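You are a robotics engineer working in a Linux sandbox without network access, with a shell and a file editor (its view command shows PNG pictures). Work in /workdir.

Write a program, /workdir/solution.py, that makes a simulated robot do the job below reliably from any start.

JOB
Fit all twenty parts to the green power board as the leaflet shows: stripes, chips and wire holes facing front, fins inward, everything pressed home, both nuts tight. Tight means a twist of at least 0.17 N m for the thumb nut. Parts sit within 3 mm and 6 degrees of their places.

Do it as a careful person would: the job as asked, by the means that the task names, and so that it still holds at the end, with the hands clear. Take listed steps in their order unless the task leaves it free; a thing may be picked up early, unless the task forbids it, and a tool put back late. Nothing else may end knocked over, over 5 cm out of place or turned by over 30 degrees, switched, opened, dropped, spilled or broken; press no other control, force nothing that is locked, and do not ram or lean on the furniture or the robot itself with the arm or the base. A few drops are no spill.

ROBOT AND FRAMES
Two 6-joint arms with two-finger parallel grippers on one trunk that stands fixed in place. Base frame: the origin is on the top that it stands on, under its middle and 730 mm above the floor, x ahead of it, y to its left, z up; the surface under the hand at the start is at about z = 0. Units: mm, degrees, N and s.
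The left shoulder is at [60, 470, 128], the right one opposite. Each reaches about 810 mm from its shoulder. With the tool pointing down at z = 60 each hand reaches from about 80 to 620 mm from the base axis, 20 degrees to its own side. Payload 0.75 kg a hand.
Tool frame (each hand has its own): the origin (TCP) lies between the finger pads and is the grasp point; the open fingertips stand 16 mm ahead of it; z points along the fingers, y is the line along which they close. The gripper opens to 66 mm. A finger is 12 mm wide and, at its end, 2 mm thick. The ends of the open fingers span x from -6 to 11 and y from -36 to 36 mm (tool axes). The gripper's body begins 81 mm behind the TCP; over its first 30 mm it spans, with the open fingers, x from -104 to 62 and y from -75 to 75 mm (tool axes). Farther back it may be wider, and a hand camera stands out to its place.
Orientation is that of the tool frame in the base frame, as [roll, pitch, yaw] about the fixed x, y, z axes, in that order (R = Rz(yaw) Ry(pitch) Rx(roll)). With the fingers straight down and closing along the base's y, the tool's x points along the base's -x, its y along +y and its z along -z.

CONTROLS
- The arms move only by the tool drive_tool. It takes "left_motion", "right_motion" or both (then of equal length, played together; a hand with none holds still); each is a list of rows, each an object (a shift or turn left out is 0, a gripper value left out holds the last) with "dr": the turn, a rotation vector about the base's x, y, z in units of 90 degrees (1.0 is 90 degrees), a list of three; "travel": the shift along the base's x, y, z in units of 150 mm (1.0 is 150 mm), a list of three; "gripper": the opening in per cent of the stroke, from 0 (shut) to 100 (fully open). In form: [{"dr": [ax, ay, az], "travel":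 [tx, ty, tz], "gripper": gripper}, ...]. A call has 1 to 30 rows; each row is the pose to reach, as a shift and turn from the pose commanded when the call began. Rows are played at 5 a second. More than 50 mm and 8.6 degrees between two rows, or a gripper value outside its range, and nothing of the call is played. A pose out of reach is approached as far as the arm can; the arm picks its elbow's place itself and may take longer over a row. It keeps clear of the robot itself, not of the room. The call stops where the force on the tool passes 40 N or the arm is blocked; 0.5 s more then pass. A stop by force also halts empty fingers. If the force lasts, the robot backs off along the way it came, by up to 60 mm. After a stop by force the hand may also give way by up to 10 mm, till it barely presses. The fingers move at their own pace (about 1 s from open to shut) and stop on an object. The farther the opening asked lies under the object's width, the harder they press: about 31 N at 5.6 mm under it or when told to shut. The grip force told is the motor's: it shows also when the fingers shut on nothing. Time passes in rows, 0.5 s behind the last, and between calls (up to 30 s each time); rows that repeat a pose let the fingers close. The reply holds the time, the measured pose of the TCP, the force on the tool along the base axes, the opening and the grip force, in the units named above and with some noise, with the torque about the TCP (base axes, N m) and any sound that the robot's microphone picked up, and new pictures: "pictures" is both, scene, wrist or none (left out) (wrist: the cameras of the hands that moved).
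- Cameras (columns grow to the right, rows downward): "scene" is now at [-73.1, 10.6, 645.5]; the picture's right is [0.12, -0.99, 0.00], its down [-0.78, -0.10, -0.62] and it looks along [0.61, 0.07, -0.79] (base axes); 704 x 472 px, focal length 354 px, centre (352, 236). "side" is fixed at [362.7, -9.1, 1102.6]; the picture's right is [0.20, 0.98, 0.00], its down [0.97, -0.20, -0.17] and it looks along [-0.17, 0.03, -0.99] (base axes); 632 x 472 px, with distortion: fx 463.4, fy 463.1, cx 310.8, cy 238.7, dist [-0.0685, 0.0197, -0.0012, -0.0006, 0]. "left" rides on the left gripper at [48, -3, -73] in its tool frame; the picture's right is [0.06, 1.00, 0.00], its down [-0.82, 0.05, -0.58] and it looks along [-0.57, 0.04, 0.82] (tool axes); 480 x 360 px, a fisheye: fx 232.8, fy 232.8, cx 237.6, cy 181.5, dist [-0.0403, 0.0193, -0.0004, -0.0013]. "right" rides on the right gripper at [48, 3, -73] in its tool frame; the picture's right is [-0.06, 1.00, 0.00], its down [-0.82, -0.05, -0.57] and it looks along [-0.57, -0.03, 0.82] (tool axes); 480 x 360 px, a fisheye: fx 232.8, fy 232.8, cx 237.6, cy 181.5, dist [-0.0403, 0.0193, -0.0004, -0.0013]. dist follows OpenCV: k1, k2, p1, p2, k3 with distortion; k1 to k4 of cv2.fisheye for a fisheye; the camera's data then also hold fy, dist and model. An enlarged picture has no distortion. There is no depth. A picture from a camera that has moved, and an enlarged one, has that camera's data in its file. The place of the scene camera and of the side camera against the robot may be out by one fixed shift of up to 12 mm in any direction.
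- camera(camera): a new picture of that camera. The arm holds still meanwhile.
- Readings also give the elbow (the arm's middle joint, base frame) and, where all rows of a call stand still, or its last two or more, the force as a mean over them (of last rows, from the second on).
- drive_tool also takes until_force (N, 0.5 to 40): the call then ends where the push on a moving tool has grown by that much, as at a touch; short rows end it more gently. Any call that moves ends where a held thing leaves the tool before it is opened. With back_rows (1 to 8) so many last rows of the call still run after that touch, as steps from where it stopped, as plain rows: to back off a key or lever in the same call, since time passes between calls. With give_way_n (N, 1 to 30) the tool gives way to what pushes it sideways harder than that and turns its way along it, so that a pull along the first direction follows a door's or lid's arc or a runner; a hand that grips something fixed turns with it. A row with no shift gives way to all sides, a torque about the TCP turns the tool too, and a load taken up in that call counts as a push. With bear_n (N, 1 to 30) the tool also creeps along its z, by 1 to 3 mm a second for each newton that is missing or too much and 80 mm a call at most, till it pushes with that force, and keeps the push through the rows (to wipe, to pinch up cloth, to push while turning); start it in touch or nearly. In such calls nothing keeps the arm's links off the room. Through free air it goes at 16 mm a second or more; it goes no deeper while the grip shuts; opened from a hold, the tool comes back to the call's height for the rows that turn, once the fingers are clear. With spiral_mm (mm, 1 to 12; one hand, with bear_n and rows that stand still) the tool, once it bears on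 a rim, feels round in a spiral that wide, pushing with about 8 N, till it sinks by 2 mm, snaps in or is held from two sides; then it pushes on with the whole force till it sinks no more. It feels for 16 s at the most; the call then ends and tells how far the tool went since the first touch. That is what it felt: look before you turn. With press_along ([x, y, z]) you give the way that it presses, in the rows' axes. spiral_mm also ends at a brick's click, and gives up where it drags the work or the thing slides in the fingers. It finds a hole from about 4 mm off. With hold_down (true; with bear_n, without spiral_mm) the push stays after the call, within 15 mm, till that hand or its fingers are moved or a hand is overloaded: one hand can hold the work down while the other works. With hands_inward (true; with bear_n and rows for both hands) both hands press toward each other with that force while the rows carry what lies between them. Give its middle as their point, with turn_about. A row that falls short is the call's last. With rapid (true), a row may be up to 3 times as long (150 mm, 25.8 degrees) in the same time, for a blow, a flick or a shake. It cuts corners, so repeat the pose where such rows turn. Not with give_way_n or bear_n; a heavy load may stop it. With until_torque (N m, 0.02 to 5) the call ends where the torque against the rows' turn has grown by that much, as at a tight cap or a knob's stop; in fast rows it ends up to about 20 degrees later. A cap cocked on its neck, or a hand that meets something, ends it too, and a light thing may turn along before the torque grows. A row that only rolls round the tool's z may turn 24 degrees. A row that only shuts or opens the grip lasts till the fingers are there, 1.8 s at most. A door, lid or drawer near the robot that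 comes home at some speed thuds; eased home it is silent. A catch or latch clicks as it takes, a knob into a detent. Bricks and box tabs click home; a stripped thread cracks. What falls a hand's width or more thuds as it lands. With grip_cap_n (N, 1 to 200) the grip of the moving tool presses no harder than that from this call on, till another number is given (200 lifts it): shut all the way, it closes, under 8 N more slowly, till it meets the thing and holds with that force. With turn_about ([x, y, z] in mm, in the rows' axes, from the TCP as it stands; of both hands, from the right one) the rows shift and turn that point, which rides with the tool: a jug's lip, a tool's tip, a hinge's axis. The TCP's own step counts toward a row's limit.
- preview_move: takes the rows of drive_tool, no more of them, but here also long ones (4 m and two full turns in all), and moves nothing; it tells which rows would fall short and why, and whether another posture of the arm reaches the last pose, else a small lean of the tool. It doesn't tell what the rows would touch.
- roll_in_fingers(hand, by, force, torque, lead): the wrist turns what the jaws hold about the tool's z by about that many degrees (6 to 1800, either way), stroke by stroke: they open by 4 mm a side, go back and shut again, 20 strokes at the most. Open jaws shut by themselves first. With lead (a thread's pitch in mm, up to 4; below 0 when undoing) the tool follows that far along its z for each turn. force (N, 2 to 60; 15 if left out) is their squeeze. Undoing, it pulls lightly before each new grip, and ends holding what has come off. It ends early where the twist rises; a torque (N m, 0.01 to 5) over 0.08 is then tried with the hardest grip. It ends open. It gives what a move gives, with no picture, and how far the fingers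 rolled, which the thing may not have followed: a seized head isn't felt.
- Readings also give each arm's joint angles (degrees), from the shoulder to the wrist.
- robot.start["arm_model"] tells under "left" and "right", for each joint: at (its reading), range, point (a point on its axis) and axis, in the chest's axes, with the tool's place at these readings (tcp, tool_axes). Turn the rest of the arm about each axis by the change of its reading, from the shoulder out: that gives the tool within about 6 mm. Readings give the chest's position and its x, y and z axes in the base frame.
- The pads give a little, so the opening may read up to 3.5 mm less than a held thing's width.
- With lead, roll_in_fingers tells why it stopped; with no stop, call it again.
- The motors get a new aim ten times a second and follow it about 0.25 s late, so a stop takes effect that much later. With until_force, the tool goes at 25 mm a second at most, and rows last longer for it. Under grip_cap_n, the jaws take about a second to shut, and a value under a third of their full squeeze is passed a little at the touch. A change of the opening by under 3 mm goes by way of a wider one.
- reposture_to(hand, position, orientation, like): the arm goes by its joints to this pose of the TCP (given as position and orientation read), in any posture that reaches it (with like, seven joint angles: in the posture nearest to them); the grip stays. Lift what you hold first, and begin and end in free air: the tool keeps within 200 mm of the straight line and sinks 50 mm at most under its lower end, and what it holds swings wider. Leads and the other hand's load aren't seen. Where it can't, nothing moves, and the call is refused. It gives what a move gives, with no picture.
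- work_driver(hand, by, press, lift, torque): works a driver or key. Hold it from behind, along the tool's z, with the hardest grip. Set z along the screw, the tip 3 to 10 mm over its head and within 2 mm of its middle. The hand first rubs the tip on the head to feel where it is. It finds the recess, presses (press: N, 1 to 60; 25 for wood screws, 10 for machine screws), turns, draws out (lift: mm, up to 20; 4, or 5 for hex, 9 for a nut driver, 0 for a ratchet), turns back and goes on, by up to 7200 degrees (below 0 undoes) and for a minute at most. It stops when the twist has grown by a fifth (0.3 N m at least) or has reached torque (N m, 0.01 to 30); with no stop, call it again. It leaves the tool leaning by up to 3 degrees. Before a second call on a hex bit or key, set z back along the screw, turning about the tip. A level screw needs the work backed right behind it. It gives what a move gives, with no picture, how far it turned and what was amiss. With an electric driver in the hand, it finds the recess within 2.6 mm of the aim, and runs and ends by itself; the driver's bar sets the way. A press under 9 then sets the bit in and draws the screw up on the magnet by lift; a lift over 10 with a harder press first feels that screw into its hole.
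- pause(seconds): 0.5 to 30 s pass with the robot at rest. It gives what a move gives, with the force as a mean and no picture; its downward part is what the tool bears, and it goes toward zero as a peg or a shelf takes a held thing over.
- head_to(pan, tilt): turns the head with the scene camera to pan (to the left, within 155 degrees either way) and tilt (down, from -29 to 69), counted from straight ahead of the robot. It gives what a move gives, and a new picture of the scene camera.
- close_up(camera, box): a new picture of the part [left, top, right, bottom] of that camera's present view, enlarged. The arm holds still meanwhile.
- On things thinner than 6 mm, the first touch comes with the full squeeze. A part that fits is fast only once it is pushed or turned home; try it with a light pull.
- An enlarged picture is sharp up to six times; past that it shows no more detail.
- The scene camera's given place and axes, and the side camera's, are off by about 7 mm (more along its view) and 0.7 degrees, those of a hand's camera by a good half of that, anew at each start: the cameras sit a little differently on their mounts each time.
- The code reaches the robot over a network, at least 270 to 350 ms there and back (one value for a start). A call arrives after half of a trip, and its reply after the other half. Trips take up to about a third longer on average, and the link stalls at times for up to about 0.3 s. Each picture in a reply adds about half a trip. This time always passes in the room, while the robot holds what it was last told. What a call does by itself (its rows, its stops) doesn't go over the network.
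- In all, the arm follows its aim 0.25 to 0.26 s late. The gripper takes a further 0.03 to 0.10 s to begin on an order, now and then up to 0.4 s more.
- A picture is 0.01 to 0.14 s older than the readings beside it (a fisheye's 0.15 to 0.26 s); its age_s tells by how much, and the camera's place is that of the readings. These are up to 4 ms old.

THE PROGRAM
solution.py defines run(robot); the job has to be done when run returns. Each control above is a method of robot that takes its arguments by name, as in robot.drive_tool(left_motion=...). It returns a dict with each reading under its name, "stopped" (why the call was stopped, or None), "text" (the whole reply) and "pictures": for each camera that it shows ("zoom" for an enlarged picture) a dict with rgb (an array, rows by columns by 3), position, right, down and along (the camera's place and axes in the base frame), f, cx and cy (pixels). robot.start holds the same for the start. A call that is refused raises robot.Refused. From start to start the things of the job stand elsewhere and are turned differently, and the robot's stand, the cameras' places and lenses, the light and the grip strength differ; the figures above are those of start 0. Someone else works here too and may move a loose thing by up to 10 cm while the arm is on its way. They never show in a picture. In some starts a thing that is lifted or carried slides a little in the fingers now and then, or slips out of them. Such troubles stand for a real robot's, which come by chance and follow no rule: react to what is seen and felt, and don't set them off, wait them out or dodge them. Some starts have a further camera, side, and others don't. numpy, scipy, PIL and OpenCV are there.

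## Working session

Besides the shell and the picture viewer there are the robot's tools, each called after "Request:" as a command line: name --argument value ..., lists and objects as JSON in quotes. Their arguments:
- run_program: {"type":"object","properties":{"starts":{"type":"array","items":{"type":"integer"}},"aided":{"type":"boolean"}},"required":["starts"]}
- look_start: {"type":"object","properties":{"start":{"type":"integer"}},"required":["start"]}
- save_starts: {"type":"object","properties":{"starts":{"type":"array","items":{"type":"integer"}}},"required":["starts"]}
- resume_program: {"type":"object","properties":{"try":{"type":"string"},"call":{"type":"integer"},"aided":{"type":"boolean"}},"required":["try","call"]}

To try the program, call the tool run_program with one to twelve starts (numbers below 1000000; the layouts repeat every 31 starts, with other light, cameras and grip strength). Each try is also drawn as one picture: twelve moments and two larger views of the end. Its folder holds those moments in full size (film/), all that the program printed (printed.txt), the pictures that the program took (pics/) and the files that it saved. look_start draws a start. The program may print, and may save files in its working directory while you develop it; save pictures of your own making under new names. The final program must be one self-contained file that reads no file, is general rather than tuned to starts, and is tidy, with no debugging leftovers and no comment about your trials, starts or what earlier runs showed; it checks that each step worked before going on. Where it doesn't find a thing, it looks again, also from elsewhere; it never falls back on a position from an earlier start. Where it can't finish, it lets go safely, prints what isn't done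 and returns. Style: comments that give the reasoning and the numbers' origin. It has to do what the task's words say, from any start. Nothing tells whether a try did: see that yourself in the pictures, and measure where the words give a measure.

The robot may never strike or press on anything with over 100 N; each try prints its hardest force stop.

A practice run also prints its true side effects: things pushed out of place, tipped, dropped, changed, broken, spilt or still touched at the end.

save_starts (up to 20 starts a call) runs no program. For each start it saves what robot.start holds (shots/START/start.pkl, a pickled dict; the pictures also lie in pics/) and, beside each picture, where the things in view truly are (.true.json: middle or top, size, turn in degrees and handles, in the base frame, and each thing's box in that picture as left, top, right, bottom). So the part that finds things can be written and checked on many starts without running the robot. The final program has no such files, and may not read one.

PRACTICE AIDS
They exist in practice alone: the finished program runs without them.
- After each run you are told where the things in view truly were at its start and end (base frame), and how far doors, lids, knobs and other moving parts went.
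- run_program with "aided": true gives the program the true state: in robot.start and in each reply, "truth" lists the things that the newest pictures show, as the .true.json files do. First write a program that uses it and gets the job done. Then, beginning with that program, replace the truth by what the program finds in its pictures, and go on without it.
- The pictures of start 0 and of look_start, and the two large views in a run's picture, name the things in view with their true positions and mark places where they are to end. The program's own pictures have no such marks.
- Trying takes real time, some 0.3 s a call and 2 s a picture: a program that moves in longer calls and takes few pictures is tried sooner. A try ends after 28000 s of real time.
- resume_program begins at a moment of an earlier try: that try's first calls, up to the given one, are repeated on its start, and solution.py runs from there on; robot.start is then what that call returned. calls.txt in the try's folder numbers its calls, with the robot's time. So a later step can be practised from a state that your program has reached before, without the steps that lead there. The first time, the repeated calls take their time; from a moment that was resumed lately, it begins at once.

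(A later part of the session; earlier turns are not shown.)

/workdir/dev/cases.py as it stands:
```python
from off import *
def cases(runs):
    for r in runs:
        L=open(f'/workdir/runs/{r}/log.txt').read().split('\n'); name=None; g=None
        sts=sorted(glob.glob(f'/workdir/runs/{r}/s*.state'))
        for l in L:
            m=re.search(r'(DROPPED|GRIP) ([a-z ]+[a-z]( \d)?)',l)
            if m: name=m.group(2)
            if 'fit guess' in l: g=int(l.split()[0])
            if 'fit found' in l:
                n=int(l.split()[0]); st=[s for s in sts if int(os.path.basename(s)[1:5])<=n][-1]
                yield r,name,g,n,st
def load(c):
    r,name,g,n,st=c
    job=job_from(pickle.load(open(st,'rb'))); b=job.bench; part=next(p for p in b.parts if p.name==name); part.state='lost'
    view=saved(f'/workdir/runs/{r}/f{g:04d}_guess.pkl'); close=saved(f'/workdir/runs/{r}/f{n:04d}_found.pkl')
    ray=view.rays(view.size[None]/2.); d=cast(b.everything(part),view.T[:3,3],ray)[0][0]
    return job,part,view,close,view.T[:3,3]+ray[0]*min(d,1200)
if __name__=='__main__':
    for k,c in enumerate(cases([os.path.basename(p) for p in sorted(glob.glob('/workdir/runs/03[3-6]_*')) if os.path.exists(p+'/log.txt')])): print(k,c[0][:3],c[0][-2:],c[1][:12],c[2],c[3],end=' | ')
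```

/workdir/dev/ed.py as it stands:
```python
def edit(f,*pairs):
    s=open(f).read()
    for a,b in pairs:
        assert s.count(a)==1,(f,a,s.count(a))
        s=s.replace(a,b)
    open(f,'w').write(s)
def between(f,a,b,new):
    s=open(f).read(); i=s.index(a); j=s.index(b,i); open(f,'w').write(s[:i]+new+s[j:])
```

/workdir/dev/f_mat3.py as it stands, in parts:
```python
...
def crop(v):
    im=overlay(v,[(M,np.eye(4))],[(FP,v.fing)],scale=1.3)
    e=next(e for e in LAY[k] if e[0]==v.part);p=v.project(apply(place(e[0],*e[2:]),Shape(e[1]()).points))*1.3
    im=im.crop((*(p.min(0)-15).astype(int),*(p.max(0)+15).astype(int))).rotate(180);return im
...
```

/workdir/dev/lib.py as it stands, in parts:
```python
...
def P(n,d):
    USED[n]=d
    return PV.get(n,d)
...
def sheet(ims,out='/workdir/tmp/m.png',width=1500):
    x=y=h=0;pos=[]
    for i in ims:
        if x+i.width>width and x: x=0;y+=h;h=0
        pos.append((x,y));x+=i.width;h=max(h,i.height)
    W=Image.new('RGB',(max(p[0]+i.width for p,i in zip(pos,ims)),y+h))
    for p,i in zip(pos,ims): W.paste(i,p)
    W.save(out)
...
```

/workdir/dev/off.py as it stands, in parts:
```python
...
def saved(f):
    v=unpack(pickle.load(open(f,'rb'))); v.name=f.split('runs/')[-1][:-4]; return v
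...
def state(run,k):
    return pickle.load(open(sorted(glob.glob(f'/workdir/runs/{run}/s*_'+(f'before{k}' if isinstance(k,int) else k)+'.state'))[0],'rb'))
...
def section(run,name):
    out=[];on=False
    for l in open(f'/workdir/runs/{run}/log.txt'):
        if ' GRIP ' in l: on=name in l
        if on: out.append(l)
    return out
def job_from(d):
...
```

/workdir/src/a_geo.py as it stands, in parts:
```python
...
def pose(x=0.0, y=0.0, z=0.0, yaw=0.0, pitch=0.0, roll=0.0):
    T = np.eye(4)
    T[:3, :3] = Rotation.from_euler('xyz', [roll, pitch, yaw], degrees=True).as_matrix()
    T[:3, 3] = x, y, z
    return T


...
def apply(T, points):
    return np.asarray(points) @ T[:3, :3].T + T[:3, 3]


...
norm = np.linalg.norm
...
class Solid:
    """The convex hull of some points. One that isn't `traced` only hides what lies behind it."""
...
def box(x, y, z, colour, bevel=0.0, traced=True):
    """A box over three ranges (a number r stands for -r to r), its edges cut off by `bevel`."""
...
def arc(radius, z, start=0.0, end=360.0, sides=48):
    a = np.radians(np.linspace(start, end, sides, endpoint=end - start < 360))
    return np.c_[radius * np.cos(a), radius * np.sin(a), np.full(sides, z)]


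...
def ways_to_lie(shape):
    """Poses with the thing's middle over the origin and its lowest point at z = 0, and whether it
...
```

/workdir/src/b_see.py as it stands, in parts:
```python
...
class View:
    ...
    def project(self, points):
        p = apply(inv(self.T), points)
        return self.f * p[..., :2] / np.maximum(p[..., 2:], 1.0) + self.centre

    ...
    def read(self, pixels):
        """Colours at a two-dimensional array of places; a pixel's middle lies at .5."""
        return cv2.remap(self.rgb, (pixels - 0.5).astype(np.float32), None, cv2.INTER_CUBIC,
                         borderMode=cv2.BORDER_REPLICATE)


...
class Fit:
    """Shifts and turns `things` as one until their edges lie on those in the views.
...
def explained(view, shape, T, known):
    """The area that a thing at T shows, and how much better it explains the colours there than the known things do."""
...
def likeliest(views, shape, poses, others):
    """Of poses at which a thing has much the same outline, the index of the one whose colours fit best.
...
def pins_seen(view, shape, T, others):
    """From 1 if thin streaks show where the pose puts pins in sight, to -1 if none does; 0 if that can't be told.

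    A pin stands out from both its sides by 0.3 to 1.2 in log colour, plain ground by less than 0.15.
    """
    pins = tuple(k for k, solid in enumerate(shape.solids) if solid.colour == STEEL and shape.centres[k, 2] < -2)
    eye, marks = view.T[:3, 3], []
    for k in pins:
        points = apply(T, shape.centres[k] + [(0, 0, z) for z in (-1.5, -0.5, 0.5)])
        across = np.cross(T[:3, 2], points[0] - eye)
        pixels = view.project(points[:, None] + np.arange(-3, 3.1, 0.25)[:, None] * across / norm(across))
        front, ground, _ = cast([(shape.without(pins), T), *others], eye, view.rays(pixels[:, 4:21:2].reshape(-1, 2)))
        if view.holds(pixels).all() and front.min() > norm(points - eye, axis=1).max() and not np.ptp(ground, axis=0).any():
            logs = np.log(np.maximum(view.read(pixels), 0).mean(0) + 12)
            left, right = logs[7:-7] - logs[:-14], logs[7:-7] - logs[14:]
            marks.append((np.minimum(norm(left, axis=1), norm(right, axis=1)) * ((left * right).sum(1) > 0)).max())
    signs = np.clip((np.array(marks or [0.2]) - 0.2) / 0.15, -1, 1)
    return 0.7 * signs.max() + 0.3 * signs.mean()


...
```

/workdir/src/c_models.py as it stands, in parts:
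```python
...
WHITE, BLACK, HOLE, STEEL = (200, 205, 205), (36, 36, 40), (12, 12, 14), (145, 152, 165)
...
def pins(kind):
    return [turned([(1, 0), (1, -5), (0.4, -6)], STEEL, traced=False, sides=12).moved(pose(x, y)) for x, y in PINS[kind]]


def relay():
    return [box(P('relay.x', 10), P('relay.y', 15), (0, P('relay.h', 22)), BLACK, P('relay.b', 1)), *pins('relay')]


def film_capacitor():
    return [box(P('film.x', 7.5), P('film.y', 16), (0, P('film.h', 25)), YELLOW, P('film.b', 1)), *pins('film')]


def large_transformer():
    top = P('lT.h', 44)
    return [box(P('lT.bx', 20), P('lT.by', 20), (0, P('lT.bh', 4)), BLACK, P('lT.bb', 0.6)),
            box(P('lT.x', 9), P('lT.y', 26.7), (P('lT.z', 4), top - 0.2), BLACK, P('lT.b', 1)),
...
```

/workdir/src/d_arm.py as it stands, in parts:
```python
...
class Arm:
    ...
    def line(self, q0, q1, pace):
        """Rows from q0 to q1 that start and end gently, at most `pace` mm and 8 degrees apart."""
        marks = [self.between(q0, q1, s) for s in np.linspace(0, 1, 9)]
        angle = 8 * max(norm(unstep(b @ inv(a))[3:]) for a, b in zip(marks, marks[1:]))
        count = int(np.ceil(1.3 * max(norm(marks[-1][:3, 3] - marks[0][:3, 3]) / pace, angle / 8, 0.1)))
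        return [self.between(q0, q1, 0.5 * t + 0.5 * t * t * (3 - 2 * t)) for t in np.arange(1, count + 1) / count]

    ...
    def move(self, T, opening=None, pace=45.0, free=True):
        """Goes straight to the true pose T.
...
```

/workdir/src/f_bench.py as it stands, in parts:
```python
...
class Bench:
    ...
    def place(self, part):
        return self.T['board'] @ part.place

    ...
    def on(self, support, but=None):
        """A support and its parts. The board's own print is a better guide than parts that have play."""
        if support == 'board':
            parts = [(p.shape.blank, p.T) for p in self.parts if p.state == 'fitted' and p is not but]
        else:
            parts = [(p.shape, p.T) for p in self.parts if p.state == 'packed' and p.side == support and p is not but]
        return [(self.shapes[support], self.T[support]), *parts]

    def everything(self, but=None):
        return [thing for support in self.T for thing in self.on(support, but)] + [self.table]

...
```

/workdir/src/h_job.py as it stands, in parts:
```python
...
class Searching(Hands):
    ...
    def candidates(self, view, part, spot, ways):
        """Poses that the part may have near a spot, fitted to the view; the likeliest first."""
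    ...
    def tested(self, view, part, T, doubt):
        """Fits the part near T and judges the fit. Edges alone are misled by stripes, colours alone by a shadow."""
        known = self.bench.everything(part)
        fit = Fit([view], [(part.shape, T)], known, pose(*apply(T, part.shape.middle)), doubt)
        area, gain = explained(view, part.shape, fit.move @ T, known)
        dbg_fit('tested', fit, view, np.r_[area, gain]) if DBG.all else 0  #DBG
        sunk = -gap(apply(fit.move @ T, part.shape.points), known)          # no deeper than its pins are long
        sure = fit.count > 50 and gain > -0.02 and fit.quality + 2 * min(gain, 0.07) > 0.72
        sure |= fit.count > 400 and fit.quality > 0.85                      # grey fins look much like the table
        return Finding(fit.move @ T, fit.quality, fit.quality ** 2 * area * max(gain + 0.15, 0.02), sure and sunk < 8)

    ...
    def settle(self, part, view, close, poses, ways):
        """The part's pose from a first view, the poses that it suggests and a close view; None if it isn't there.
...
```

```bash
cd /workdir; cat src/a_geo.py
```

```text
import collections
import contextlib
import functools
import itertools

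import cv2
import numpy as np
from scipy.spatial import ConvexHull
from scipy.spatial.distance import cdist
from scipy.spatial.transform import Rotation


# ------------------------------------------------------------------------------------------------
# Poses are 4 x 4 matrices, in millimetres. Angles are in degrees unless a name says otherwise.
# ------------------------------------------------------------------------------------------------

def pose(x=0.0, y=0.0, z=0.0, yaw=0.0, pitch=0.0, roll=0.0):
    T = np.eye(4)
    T[:3, :3] = Rotation.from_euler('xyz', [roll, pitch, yaw], degrees=True).as_matrix()
    T[:3, 3] = x, y, z
    return T


def step(d):
    """The pose of a shift d[:3] and a rotation vector d[3:]."""
    T = np.eye(4)
    T[:3, :3] = Rotation.from_rotvec(d[3:], degrees=True).as_matrix()
    T[:3, 3] = d[:3]
    return T


def unstep(T):
    return np.r_[T[:3, 3], Rotation.from_matrix(T[:3, :3]).as_rotvec(degrees=True)]


def apply(T, points):
    return np.asarray(points) @ T[:3, :3].T + T[:3, 3]


def raised(T, by):
    return pose(z=by) @ T


def yaw_of(T):
    return np.degrees(np.arctan2(T[1, 0], T[0, 0]))


def angle_between(A, B):
    return norm(unstep(inv(A) @ B)[3:])


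def slant(a, b):
    """The angle between two unit vectors."""
    return np.degrees(np.arccos(np.clip(np.dot(a, b), -1, 1)))


def wrap(angle, period=360.0):
    return (angle + period / 2) % period - period / 2


inv = np.linalg.inv
norm = np.linalg.norm


# ------------------------------------------------------------------------------------------------
# Things are modelled as coloured convex solids; prints and holes are very flat solids on top.
# ------------------------------------------------------------------------------------------------

class Solid:
    """The convex hull of some points. One that isn't `traced` only hides what lies behind it."""

    def __init__(self, points, colour, traced=True):
        self.points, self.colour, self.traced = np.asarray(points, float), colour, traced

    def moved(self, T):
        return Solid(apply(T, self.points), self.colour, self.traced)


def box(x, y, z, colour, bevel=0.0, traced=True):
    """A box over three ranges (a number r stands for -r to r), its edges cut off by `bevel`."""
    spans = np.array([(-s, s) if np.isscalar(s) else s for s in (x, y, z)], float)
    middle, half = spans.mean(1), np.abs(spans[:, 1] - spans[:, 0]) / 2
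    corners = np.array(list(itertools.product((-1, 1), repeat=3)))
    cuts = 1 - np.eye(3) if bevel else np.zeros((1, 3))
    return Solid(np.vstack([middle + corners * (half - bevel * c) for c in cuts]), colour, traced)


def arc(radius, z, start=0.0, end=360.0, sides=48):
    a = np.radians(np.linspace(start, end, sides, endpoint=end - start < 360))
    return np.c_[radius * np.cos(a), radius * np.sin(a), np.full(sides, z)]


def turned(profile, colour, traced=True, **kw):
    """A body of revolution about z, from (radius, z) pairs."""
    return Solid(np.vstack([arc(r, z, **kw) for r, z in profile]), colour, traced)


def flat(outline, colour, layer=1):
    """A print on a level face: a pyramid so low that only its rim shows as an edge."""
    rim = np.asarray(outline, float) + (0, 0, 0.004 * layer)
    return Solid(np.vstack([rim, rim.mean(0) + (0, 0, 0.003)]), colour)


def disc(x, y, z, radius, colour, layer=1):
    return flat(arc(radius, z, sides=32) + (x, y, 0), colour, layer)


def patch(x, y, z, half_x, half_y, colour, layer=1):
    return flat([(x + i * half_x, y + j * half_y, z) for i in (-1, 1) for j in (-1, 1)], colour, layer)


class Shape:
    """Solids joined to one rigid thing, with the tables that rays and edge tracing need."""

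    def __init__(self, solids):
        self.solids = solids
        self.points = np.vstack([s.points for s in solids])
        self.middle = (self.points.min(0) + self.points.max(0)) / 2
        self.radius = norm(self.points - self.middle, axis=1).max()
        self.colours = np.array([s.colour for s in solids], float)
        self.centres = np.array([(s.points.min(0) + s.points.max(0)) / 2 for s in solids])
        self.radii = np.array([norm(s.points - c, axis=1).max() for s, c in zip(solids, self.centres)])
        self.planes, ends, faces, first = [], [np.zeros((0, 2), int)], [np.zeros((0, 2, 3))], 0
        for solid in solids:
            hull = ConvexHull(solid.points)
            self.planes.append(hull.equations[np.unique(hull.equations.round(6), axis=0, return_index=True)[1]])
            i, k = np.nonzero(hull.neighbors > np.arange(len(hull.neighbors))[:, None])
            normals = np.stack([hull.equations[i, :3], hull.equations[hull.neighbors[i, k], :3]], 1)
            real = solid.traced & ((normals[:, 0] * normals[:, 1]).sum(1) < 0.9999)
            ends.append(first + np.c_[hull.simplices[i, (k + 1) % 3], hull.simplices[i, (k + 2) % 3]][real])
            faces.append(normals[real])
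            first += len(solid.points)
        self.ends, self.faces = np.vstack(ends), np.vstack(faces)
        self.sharp = (self.faces[:, 0] * self.faces[:, 1]).sum(1) < np.cos(np.radians(25))

    @functools.lru_cache(maxsize=None)
    def without(self, indices):
        return Shape([s for k, s in enumerate(self.solids) if k not in indices])

    def blank(self):
        """The same thing without edges to trace."""
        return Shape([Solid(s.points, s.colour, False) for s in self.solids])


def cast(things, origin, rays):
    """Distance, colour and index of the first of `things`, (shape, pose) pairs, on each unit ray."""
    distance = np.full(len(rays), np.inf)
    colour, which = np.full((len(rays), 3), np.nan), np.full(len(rays), -1)
    for index, (shape, T) in enumerate(things):
        o, d = apply(inv(T), origin), rays @ T[:3, :3]
        centres = shape.centres - o
        passes = (centres ** 2).sum(1)[:, None] - (centres @ d.T) ** 2 < shape.radii[:, None] ** 2
        for k in np.nonzero(passes.any(1))[0]:
            near, planes = np.nonzero(passes[k])[0], shape.planes[k]
            slope = d[near] @ planes[:, :3].T
            t = -(planes[:, :3] @ o + planes[:, 3]) / np.where(slope == 0, 1e-12, slope)
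            enter, leave = np.where(slope < 0, t, 0).max(1), np.where(slope >= 0, t, np.inf).min(1)
            hit = (enter < leave) & (enter < distance[near])
            distance[near[hit]], colour[near[hit]], which[near[hit]] = enter[hit], shape.colours[k], index
    return distance, colour, which


def gap(points, things):
    """The least distance of the points from `things`, rather too small than too large."""
    least = 30.0
    for shape, T in things:
        local = apply(inv(T), points)
        for k in np.nonzero(cdist(shape.centres, local).min(1) < shape.radii + least)[0]:
            planes, own = shape.planes[k], shape.solids[k].points
            from_box = norm(local - np.clip(local, own.min(0), own.max(0)), axis=1)
            from_faces = (local @ planes[:, :3].T + planes[:, 3]).max(1)
            least = min(least, np.where(from_box > 0, np.maximum(from_box, from_faces), from_faces).min())
    return least


def corners(shape, T, margin=0.0):
    low, high = shape.points.min(0) - margin, shape.points.max(0) + margin
    return apply(T, list(itertools.product(*zip(low, high))))


def ways_to_lie(shape):
    """Poses with the thing's middle over the origin and its lowest point at z = 0, and whether it
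    would rest so by itself. They lie about 25 degrees apart, since it may also lean on something."""
    faces = ConvexHull(shape.points - shape.middle).equations
    feet = -faces[:, 3:] * faces[:, :3]
    rests = faces[(feet @ faces[:, :3].T + faces[:, 3]).max(1) < 0.3]
    others = np.random.default_rng(0).normal(size=(600, 3))
    kept, ways = np.zeros((0, 3)), []
    for k, down in enumerate([*rests[np.argsort(-rests[:, 3]), :3], *others / norm(others, axis=1)[:, None]]):
        if (kept @ down < np.cos(np.radians(22))).all():
            kept = np.vstack([kept, down])
            across = np.cross(down, np.eye(3)[np.argmin(np.abs(down))])
            T = np.eye(4)
            T[:3, :3] = across / norm(across), np.cross(across, down) / norm(across), -down
            T = T @ pose(*-shape.middle)
            ways.append((raised(T, -apply(T, shape.points)[:, 2].min()), k < len(rests)))
    return ways


def skin(solids, parts=7):
    """Points spread over the faces of the solids."""
    shares = np.array([(i, j, parts - i - j) for i in range(parts + 1) for j in range(parts + 1 - i)]) / parts
    points = [(shares @ s.points[ConvexHull(s.points).simplices]).reshape(-1, 3) for s in solids]
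    return np.unique(np.vstack(points).round(1), axis=0)
```

```bash
cd /workdir/dev; cat off.py; ls ../runs/036_*31/ | head -30; grep -n "GRIP relay" -A22 ../runs/036_*31/log.txt | grep "fit" | cut -c1-120
```

```text
"""Offline access to saved fits of a run."""
from lib import *
import re
def note(*a):
    if os.environ.get("NOTE"): print("   ",*a,flush=True)
def dbg_fit(*a,**k): pass
class DBG: all=False
for _f in ('d_arm','e_kit','f_bench','g_plan','h_job'):
    exec(compile(open(f'/workdir/src/{_f}.py').read(),f'/workdir/src/{_f}.py','exec'))
def unpack(d):
    rgb=cv2.imdecode(d['rgb'],1)[...,::-1].copy()
    p=dict(rgb=rgb,f=d['f'],cx=d['centre'][0],cy=d['centre'][1]); v=View(p,d['T']); v.pic=p; v.name=''; return v
def saved(f):
    v=unpack(pickle.load(open(f,'rb'))); v.name=f.split('runs/')[-1][:-4]; return v
def shot(run,n):
    return saved(sorted(glob.glob(f'/workdir/runs/{run}/f{n:04d}_*.pkl'))[-1])
def state(run,k):
    return pickle.load(open(sorted(glob.glob(f'/workdir/runs/{run}/s*_'+(f'before{k}' if isinstance(k,int) else k)+'.state'))[0],'rb'))
def vec(l): return np.array(re.search(r'\[([^\]]*)\]',l).group(1).split(),float)
def section(run,name):
    out=[];on=False
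    for l in open(f'/workdir/runs/{run}/log.txt'):
        if ' GRIP ' in l: on=name in l
        if on: out.append(l)
    return out
def job_from(d):
    job=Job.__new__(Job); job.link=None; b=job.bench=Bench(None); job.arms={}
    if 'rest' in d:
        r=d['rest']; b.T=dict(board=r['board_T'],**r['mat_T']); b.head,b.eye=r['head'],r['eye']
    else:
        b.__dict__.update(d['bench']); b.first_views=[unpack(v) for v in d['views']]
    for p,st in zip(b.parts,d['parts']): p.T,p.state=st[0],st[1].replace('loose','packed')
    for side,v in d['arms'].items():
        a=job.arms[side]=Arm.__new__(Arm); a.__dict__.update(v); a.held=None; a.sense=np.sign(a.axes[0,2]); a.ready=pose(270,-270*a.sense,230)@DOWN
    return job
calls.txt
f0004_mount.pkl
f0006_mount.pkl
f0010_mount.pkl
f0012_mount.pkl
f0015_search.pkl
f0017_search.pkl
f0019_search.pkl
f0025_bearings.pkl
f0027_bearings.pkl
f0030_bearings.pkl
f0030_part.pkl
f0032_bearings.pkl
f0032_part.pkl
f0036_stayed.pkl
f0040_bearings.pkl
f0041_part.pkl
f0044_bearings.pkl
f0045_part.pkl
f0053_bearings.pkl
f0053_part.pkl
f0056_bearings.pkl
f0056_part.pkl
f0061_bearings.pkl
f0061_part.pkl
f0063_bearings.pkl
f0063_part.pkl
f0067_stayed.pkl
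f0071_bearings.pkl
f0072_part.pkl
22-25 25s   fit bearings q0.85 525 [-1.28  1.85  0.82 -2.12 -2.55 -1.81] [ 9.51  7.26  0.82 -2.12 -2.55 -1.81] +- [0.12 
25-27 28s   fit bearings q0.83 662 [-6.59 -2.44 -8.13 -0.32 -0.91 -0.15] [-6.59 -2.44 -8.13 -0.32 -0.91 -0.15] +- [0.07 
30-30 32s   fit bearings q0.92 575 [-2.25  3.07 -1.99 -0.34 -0.57  0.02] [-2.25  3.07 -1.99 -0.34 -0.57  0.02] +- [0.08 
31-30 32s   fit part q0.97 60 [ 0.02  0.04 -0.06 -0.    0.   -0.01]  +- [0.15 0.15 0.28 0.2  0.19 0.68]
34-32 35s   fit bearings q0.92 567 [-0.13 -0.44 -0.26 -0.1   0.08 -0.08] [-0.13 -0.44 -0.26 -0.1   0.08 -0.08] +- [0.07 
35-32 35s   fit part q0.97 72 [ 0.17  0.04 -0.28  0.03  0.02 -0.31]  +- [0.16 0.12 0.25 0.2  0.19 0.57]
```

```bash
cd /workdir/dev; cat > rl.py <<'EOF'
from off import *
ims=[]; acc=[]
for d in sorted(glob.glob('/workdir/runs/036_*')):
    if not os.path.exists(d+'/log.txt'): continue
    run=os.path.basename(d); job=job_from(state(run,0)); part=job.bench.parts[0]
    ls=[l for l in section(run,'relay') if 'fit part' in l]
    # last look: the fitted relay
    n=int(ls[-1].split()[0]); v=saved(f'{d}/f{n:04d}_part.pkl'); T=job.bench.place(part)
    fit=Fit([v],[(part.shape,T)],job.bench.on('board'),T,[.5,.5,1,1,1,1]); T=fit.move@T
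    s=20; x,y=np.mgrid[12:-12:-1/s,17:-17:-1/s]
    px=v.project(apply(T,np.stack([x,y,0*x+22],-1)))
    im=v.read(px); acc.append(im); print(run,fit.quality,v.f/norm(v.T[:3,3]-T[:3,3]))
    ims.append(Image.fromarray(np.clip(im,0,255).astype(np.uint8)).resize((227,160)))
m=np.median(acc,0); im=Image.fromarray(np.clip(m,0,255).astype(np.uint8)).resize((1360,960)); dr=ImageDraw.Draw(im)
for k in range(-16,17,2): dr.line([((17-k)*40,0),((17-k)*40,960)],fill=(255,0,0)); dr.text(((17-k)*40+2,250),str(k),fill=(255,255,0))
for k in range(-6,7,1): dr.line([(0,(12-k)*40),(1360,(12-k)*40)],fill=(255,0,0) if k%2==0 else (0,120,255)); dr.text((2,(12-k)*40),str(k),fill=(255,255,0))
sheet([im.crop((0,200,1360,760))]+ims,width=1400)
EOF
python rl.py
```

```text
036_start31 0.8153846153846154 1.5386075310053993
036_start32 0.9552238805970149 1.5540018573350358
036_start33 0.9591836734693877 1.5728247486327604
036_start34 0.7878787878787878 1.5918024290794546
036_start35 0.8356164383561644 1.664965509442232
036_start36 0.8732394366197183 1.6474557297960188
036_start37 0.9178082191780822 1.6800047686663493
036_start38 0.953125 1.5426168455963378
036_start39 0.9130434782608695 1.599479688941723
036_start40 0.875 1.6666587383877762
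036_start41 0.9482758620689655 1.6975348962222812
036_start42 0.967741935483871 1.5957833637880598
```

View /workdir/tmp/m.png

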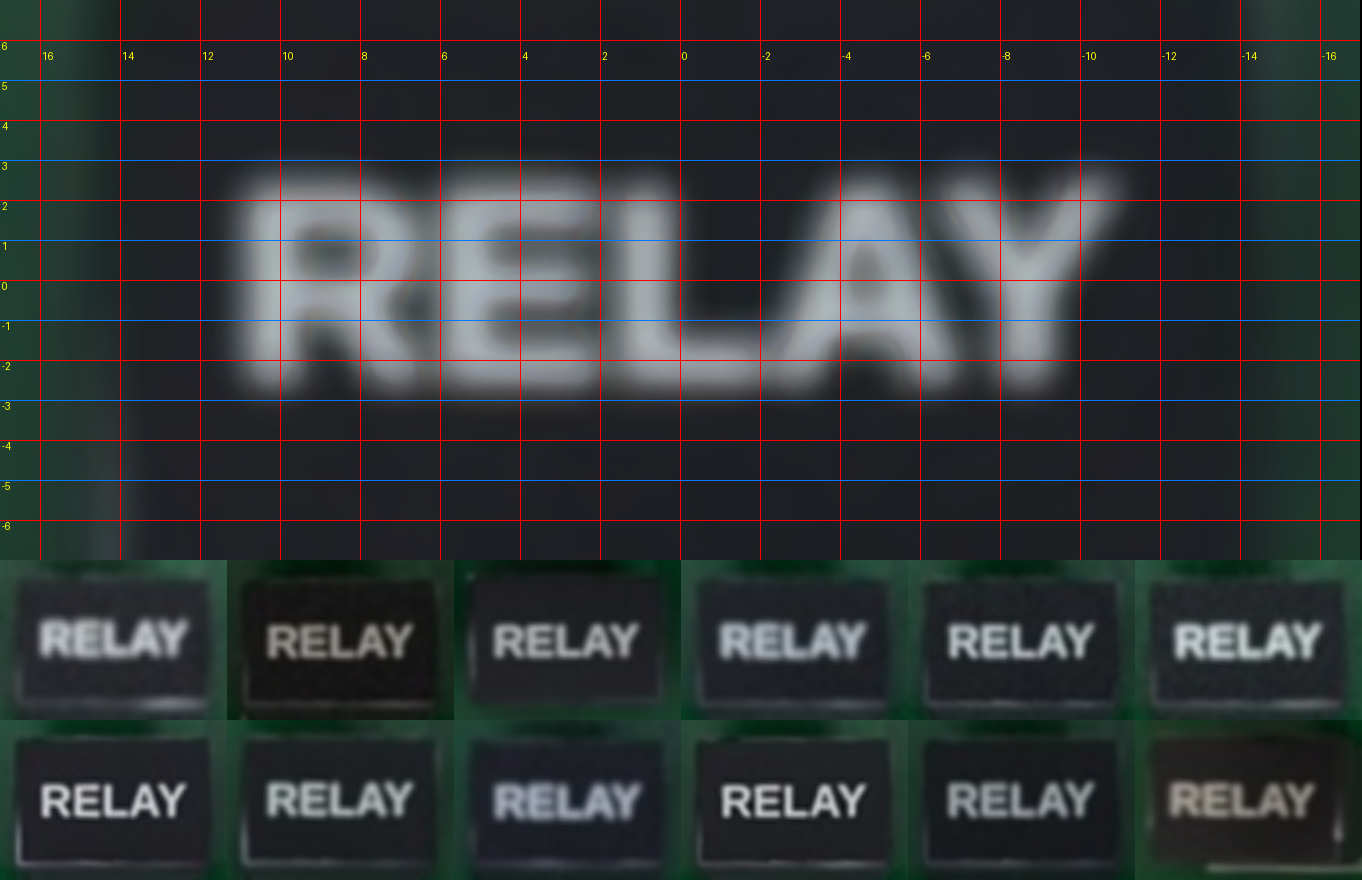

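```bash
cd /workdir/dev; cat > /tmp/e2.py <<'EOF'
from ed import *
edit('/workdir/src/c_models.py',
("""def relay():
    return [box(P('relay.x', 10), P('relay.y', 15), (0, P('relay.h', 22)), BLACK, P('relay.b', 1)), *pins('relay')]
""","""def relay():
    \"\"\"The strokes of the word RELAY on its top tell which way up and round it is.\"\"\"
    height = P('relay.h', 22)
    word = [[(-2.2, 10.1), (2.1, 10.1), (2, 7.4), (0, 7.4), (-0.2, 10.1)], [(-0.2, 8.4), (-2.2, 7.1)],
            [(2.1, 2.4), (2.1, 5.2), (-2.1, 5.2), (-2.1, 2.3)], [(0, 5.2), (0, 2.6)], [(2.2, 0.7), (-2.1, 0.7), (-2.1, -1.8)],
            [(-2.2, -2.8), (2.2, -4.6), (-2.2, -6.4)], [(-1, -3.4), (-1, -5.8)],
            [(2.2, -7), (-0.3, -8.7), (2.2, -10.3)], [(-0.3, -8.7), (-2.2, -8.7)]]
    strokes = [Solid(np.vstack([arc(0.6, height + z, sides=8) + (*end, 0) for end in ends for z in (0, 0.01)]), WHITE, False)
               for line in word for ends in zip(line, line[1:])]
    return [box(P('relay.x', 10), P('relay.y', 15), (0, height), BLACK, P('relay.b', 1)), *pins('relay'), *strokes]
"""))
edit('/workdir/src/b_see.py',
("""    signs = np.clip((np.array(marks or [0.2]) - 0.2) / 0.15, -1, 1)
    return 0.7 * signs.max() + 0.3 * signs.mean()
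""","""    return np.percentile(np.clip((np.array(marks or [0.2]) - 0.2) / 0.15, -1, 1), 75)
"""))
EOF
PYTHONPATH=. python /tmp/e2.py; grep -o '"relay[^,]*' params.json
cat > rl2.py <<'EOF'
from off import *
import off
for d in sorted(glob.glob('/workdir/runs/036_*')):
    if not os.path.exists(d+'/log.txt'): continue
    run=os.path.basename(d); job=job_from(state(run,0)); part=job.bench.parts[0]
    ls=[l for l in section(run,'relay') if 'fit part' in l]
    n=int(ls[-1].split()[0]); v=saved(f'{d}/f{n:04d}_part.pkl'); T=job.bench.place(part)
    fit=Fit([v],[(part.shape,T)],job.bench.on('board'),T,[.5,.5,1,1,1,1]); T=fit.move@T
    print(run[-2:],[likeliest([v],part.shape,[T@a,T@b],job.bench.on('board')) for a,b in ((np.eye(4),pose(yaw=180)),(pose(yaw=180),np.eye(4)))],end=' | ')
    n=int(ls[1].split()[0]); v=saved(f'{d}/f{n:04d}_part.pkl'); T=part.T
    fit=Fit([v],[(part.shape,T)],job.bench.on('right',part),T,[.5,.5,1,1,1,1]); T=fit.move@T
    print([likeliest([v],part.shape,[T@a,T@b],job.bench.on('right',part)) for a,b in ((np.eye(4),pose(yaw=180)),(pose(yaw=180),np.eye(4)))])
EOF
NOTE=1 python rl2.py | cut -c1-130 | awk 'NR<=20 || /\[[01], [01]\]/'; NOTE=1 python bench_loc.py 037 0 1 45 2 3 8 30 32 49 50 22 | grep -v "fit tested" | cut -c1-150
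```

```text
"relay.b": 1.0
"relay.h": 22.0
"relay.x": 10.0
"relay.y": 15.0
      likeliest [23.55 38.19] 0 0.0 0.0
      likeliest [38.19 23.55] 1 38.1872354152811 23.554566856717976
31 [0, 1] |       likeliest [21.92 41.07] 0 0.0 0.0
      likeliest [41.07 21.92] 1 41.06969665828717 21.9200501242652
[0, 1]
      likeliest [25.98 46.44] 0 0.0 0.0
      likeliest [46.44 25.98] 1 46.43558946232351 25.983983689169058
32 [0, 1] |       likeliest [24.06 46.81] 0 0.0 0.0
      likeliest [46.81 24.06] 1 46.80830084924815 24.063384836130354
[0, 1]
      likeliest [23.78 50.38] 0 0.0 0.0
      likeliest [50.38 23.78] 1 50.38158068019195 23.77705106276525
33 [0, 1] |       likeliest [22.65 51.14] 0 0.0 0.0
      likeliest [51.14 22.65] 1 51.14309388937168 22.649574761223647
[0, 1]
      likeliest [24.6  43.93] 0 0.0 0.0
      likeliest [43.93 24.6 ] 1 43.92621478177663 24.59670811073678
34 [0, 1] |       likeliest [23.18 43.25] 0 0.0 0.0
      likeliest [43.25 23.18] 1 43.25106702828351 23.18120540123165
[0, 1]
35 [0, 1] |       likeliest [23.65 45.95] 0 0.0 0.0
[0, 1]
36 [0, 1] |       likeliest [23.08 44.88] 0 0.0 0.0
[0, 1]
37 [0, 1] |       likeliest [15.6  47.07] 0 0.0 0.0
[0, 1]
38 [0, 1] |       likeliest [19.35 43.18] 0 0.0 0.0
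[0, 1]
39 [0, 1] |       likeliest [23.15 45.7 ] 0 0.0 0.0
[0, 1]
40 [0, 1] |       likeliest [17.46 47.03] 0 0.0 0.0
[0, 1]
41 [0, 1] |       likeliest [23.34 44.94] 0 0.0 0.0
[0, 1]
42 [0, 1] |       likeliest [25.47 44.1 ] 0 0.0 0.0
[0, 1]
      doubles [0.95 0.96 0.83 0.91 0.93 0.93 0.84 0.82] {0: -1.0, 1: -1.0, 3: -0.9, 4: 1.0, 5: 1.0}
      likeliest [ 7.46 11.25] 0 0.0 0.0
1 relay OK head q0.94 g0.31 | q0.93 m374 g0.30 gap 0.0 [175. -50.  11.] [ 1.  0. -0.] 5s
      doubles [0.94 0.9  0.81 0.78 0.87 0.92 0.76 0.8 ] {0: 1.0, 1: 1.0, 4: -1.0, 5: -1.0}
      likeliest [13.65 20.08] 0 0.0 0.0
0 relay -- head q0.91 g0.29 | q0.94 m369 g0.28 gap -3.5 [ 195. -123.    8.] [ 1.  -0.  -0.1] 6s
      doubles [0.99 0.99 0.94 0.91 0.99 0.99 0.81 0.84] {0: 0.0, 1: 0.0, 2: -1.0, 3: -1.0, 4: -0.7, 5: 0.0}
      likeliest [29.94 64.35 78.96] 0 0.0 0.0
45 relay OK head q0.92 g0.29 | q0.99 m391 g0.29 gap -4.5 [ 189. -320.   21.] [-0.  0.  1.] 6s
      doubles [0.92 0.93 0.72 0.7 ] {0: 1.0, 1: 0.0}
      likeliest [0.] 0 0.0 0.0
2 rear heat si OK head q0.91 g0.12 | q0.92 m793 g0.10 gap -1.9 [328. 415.  37.] [-0.  0. -1.] 10s
      doubles [0.9  0.89 0.76 0.75] {0: 0.0, 1: 0.6}
      likeliest [0.] 0 0.0 0.0
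3 rear heat si OK head q0.87 g0.01 | q0.89 m509 g0.04 gap 4.1 [182.  57.  29.] [-0.  0. -1.] 9s
      doubles [0.97 0.97 0.73 0.71] {0: 0.6, 1: -0.8}
      likeliest [0.] 0 0.0 0.0
8 front heat s OK head q0.91 g0.12 | q0.97 m1070 g0.06 gap -2.1 [136.  -9.  13.] [-1. -0. -0.] 10s
      doubles [1.   1.   0.74 0.76] {0: 1.0, 1: -1.0}
      likeliest [0.] 0 0.0 0.0
30 front heat s OK head q0.94 g0.15 | q1.00 m541 g-0.05 gap -0.6 [108.  51.  14.] [-1. -0.  0.] 9s
      doubles [1.   1.   0.78 0.78] {0: -1.0, 1: 1.0}
      likeliest [0.] 0 0.0 0.0
32 front heat s OK head q0.95 g0.15 | q1.00 m523 g-0.05 gap -2.6 [109.  51.  12.] [-1. -0.  0.] 9s
      doubles [0.97 0.97 0.73 0.8 ] {0: 0.2, 1: 0.0}
      likeliest [14.23 10.22] 1 14.228088828538668 10.217902648305362
49 rear heat si OK head q0.88 g-0.07 | q0.97 m1657 g0.11 gap 3.8 [139.  62.  19.] [-1.  0. -0.] 10s
      doubles [0.94 0.94] {0: 1.0, 1: -1.0}
      likeliest [0.] 0 0.0 0.0
22 left film ca OK head q0.98 g0.15 | q0.94 m348 g0.21 gap -1.1 [298. 269.  22.] [ 1.   0.  -0.1] 3s
      doubles [0.98 0.98 0.72 0.72] {0: -1.0, 1: 0.5}
      likeliest [0.] 0 0.0 0.0
50 rear heat si OK head q0.88 g-0.07 | q0.98 m907 g0.01 gap -0.1 [139.  54.  15.] [-1.  0.  0.] 10s
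```

```bash
cd /workdir/dev; cat > /tmp/t1.py <<'EOF'
from cases import *
C=list(cases([os.path.basename(p) for p in sorted(glob.glob('/workdir/runs/037_*')) if os.path.exists(p+'/log.txt')]))
job,part,view,close,spot=load(C[0]); ways=ways_to_lie(part.shape); known=job.bench.everything(part)
found=job.candidates(view,part,spot,ways); ok=job.settle(part,view,close,[f.T for f in found],ways); T=job.last.T
fit=Fit([close],[(part.shape,T)],known,T,[1]*6); print(fit.count,fit.quality,close.size,close.f/norm(close.T[:3,3]-T[:3,3]),explained(close,part.shape,T,known),job.last[1:])
EOF
PYTHONPATH=. python /tmp/t1.py
```

```text
Traceback (most recent call last):
  File "/tmp/t1.py", line 1, in <module>
    from cases import *
  File "/workdir/dev/cases.py", line 1, in <module>
    from off import *
  File "/workdir/dev/off.py", line 2, in <module>
    from lib import *
  File "/workdir/dev/lib.py", line 13, in <module>
    exec(compile(open(f'/workdir/src/{_f}.py').read(),f'/workdir/src/{_f}.py','exec'))
    ~~~~^^^^^^^^^^^^^^^^^^^^^^^^^^^^^^^^^^^^^^^^^^^^^^^^^^^^^^^^^^^^^^^^^^^^^^^^^^^^^^
  File "/workdir/src/a_geo.py", line 6, in <module>
    import cv2
ModuleNotFoundError: No module named 'cv2'
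```

```bash
cd /workdir/dev; echo $PYTHONPATH; cp /tmp/t1.py t1.py; python t1.py
```

```text
48 0.9375 [480 480] 2.8076586210486707 (np.float64(968.7335782891307), np.float64(0.2837383767570334)) (np.float64(0.9375), np.float64(369.296129669379), np.False_)
```

```bash
cd /workdir; sed -i 's/sure = fit.count > 50 and/sure = fit.count > 35 and/' src/h_job.py
sed -i '1s/.*/PLAN = {31: [(0, .5), (9, .3)], 32: [(7, .1), (6, .5)], 33: [(7, .8), (10, .85)], 34: [(6, 0), (7, .45)], 35: [(18, .4), (9, .7)], 36: [(13, .6), (2, .2)], 37: [(5, .3), (16, .2)], 38: [(19, .3), (10, 0)], 39: [(1, .7), (8, .8)], 40: [(7, 0), (9, .5)], 41: [(6, .9), (11, .8)], 42: [(9, .1), (4, .8)]}/' exp/drop.py; python build.py exp/drop.py; python -m pyflakes solution.py 2>&1 | head
```

```text
python3.13: No module named pyflakes
```

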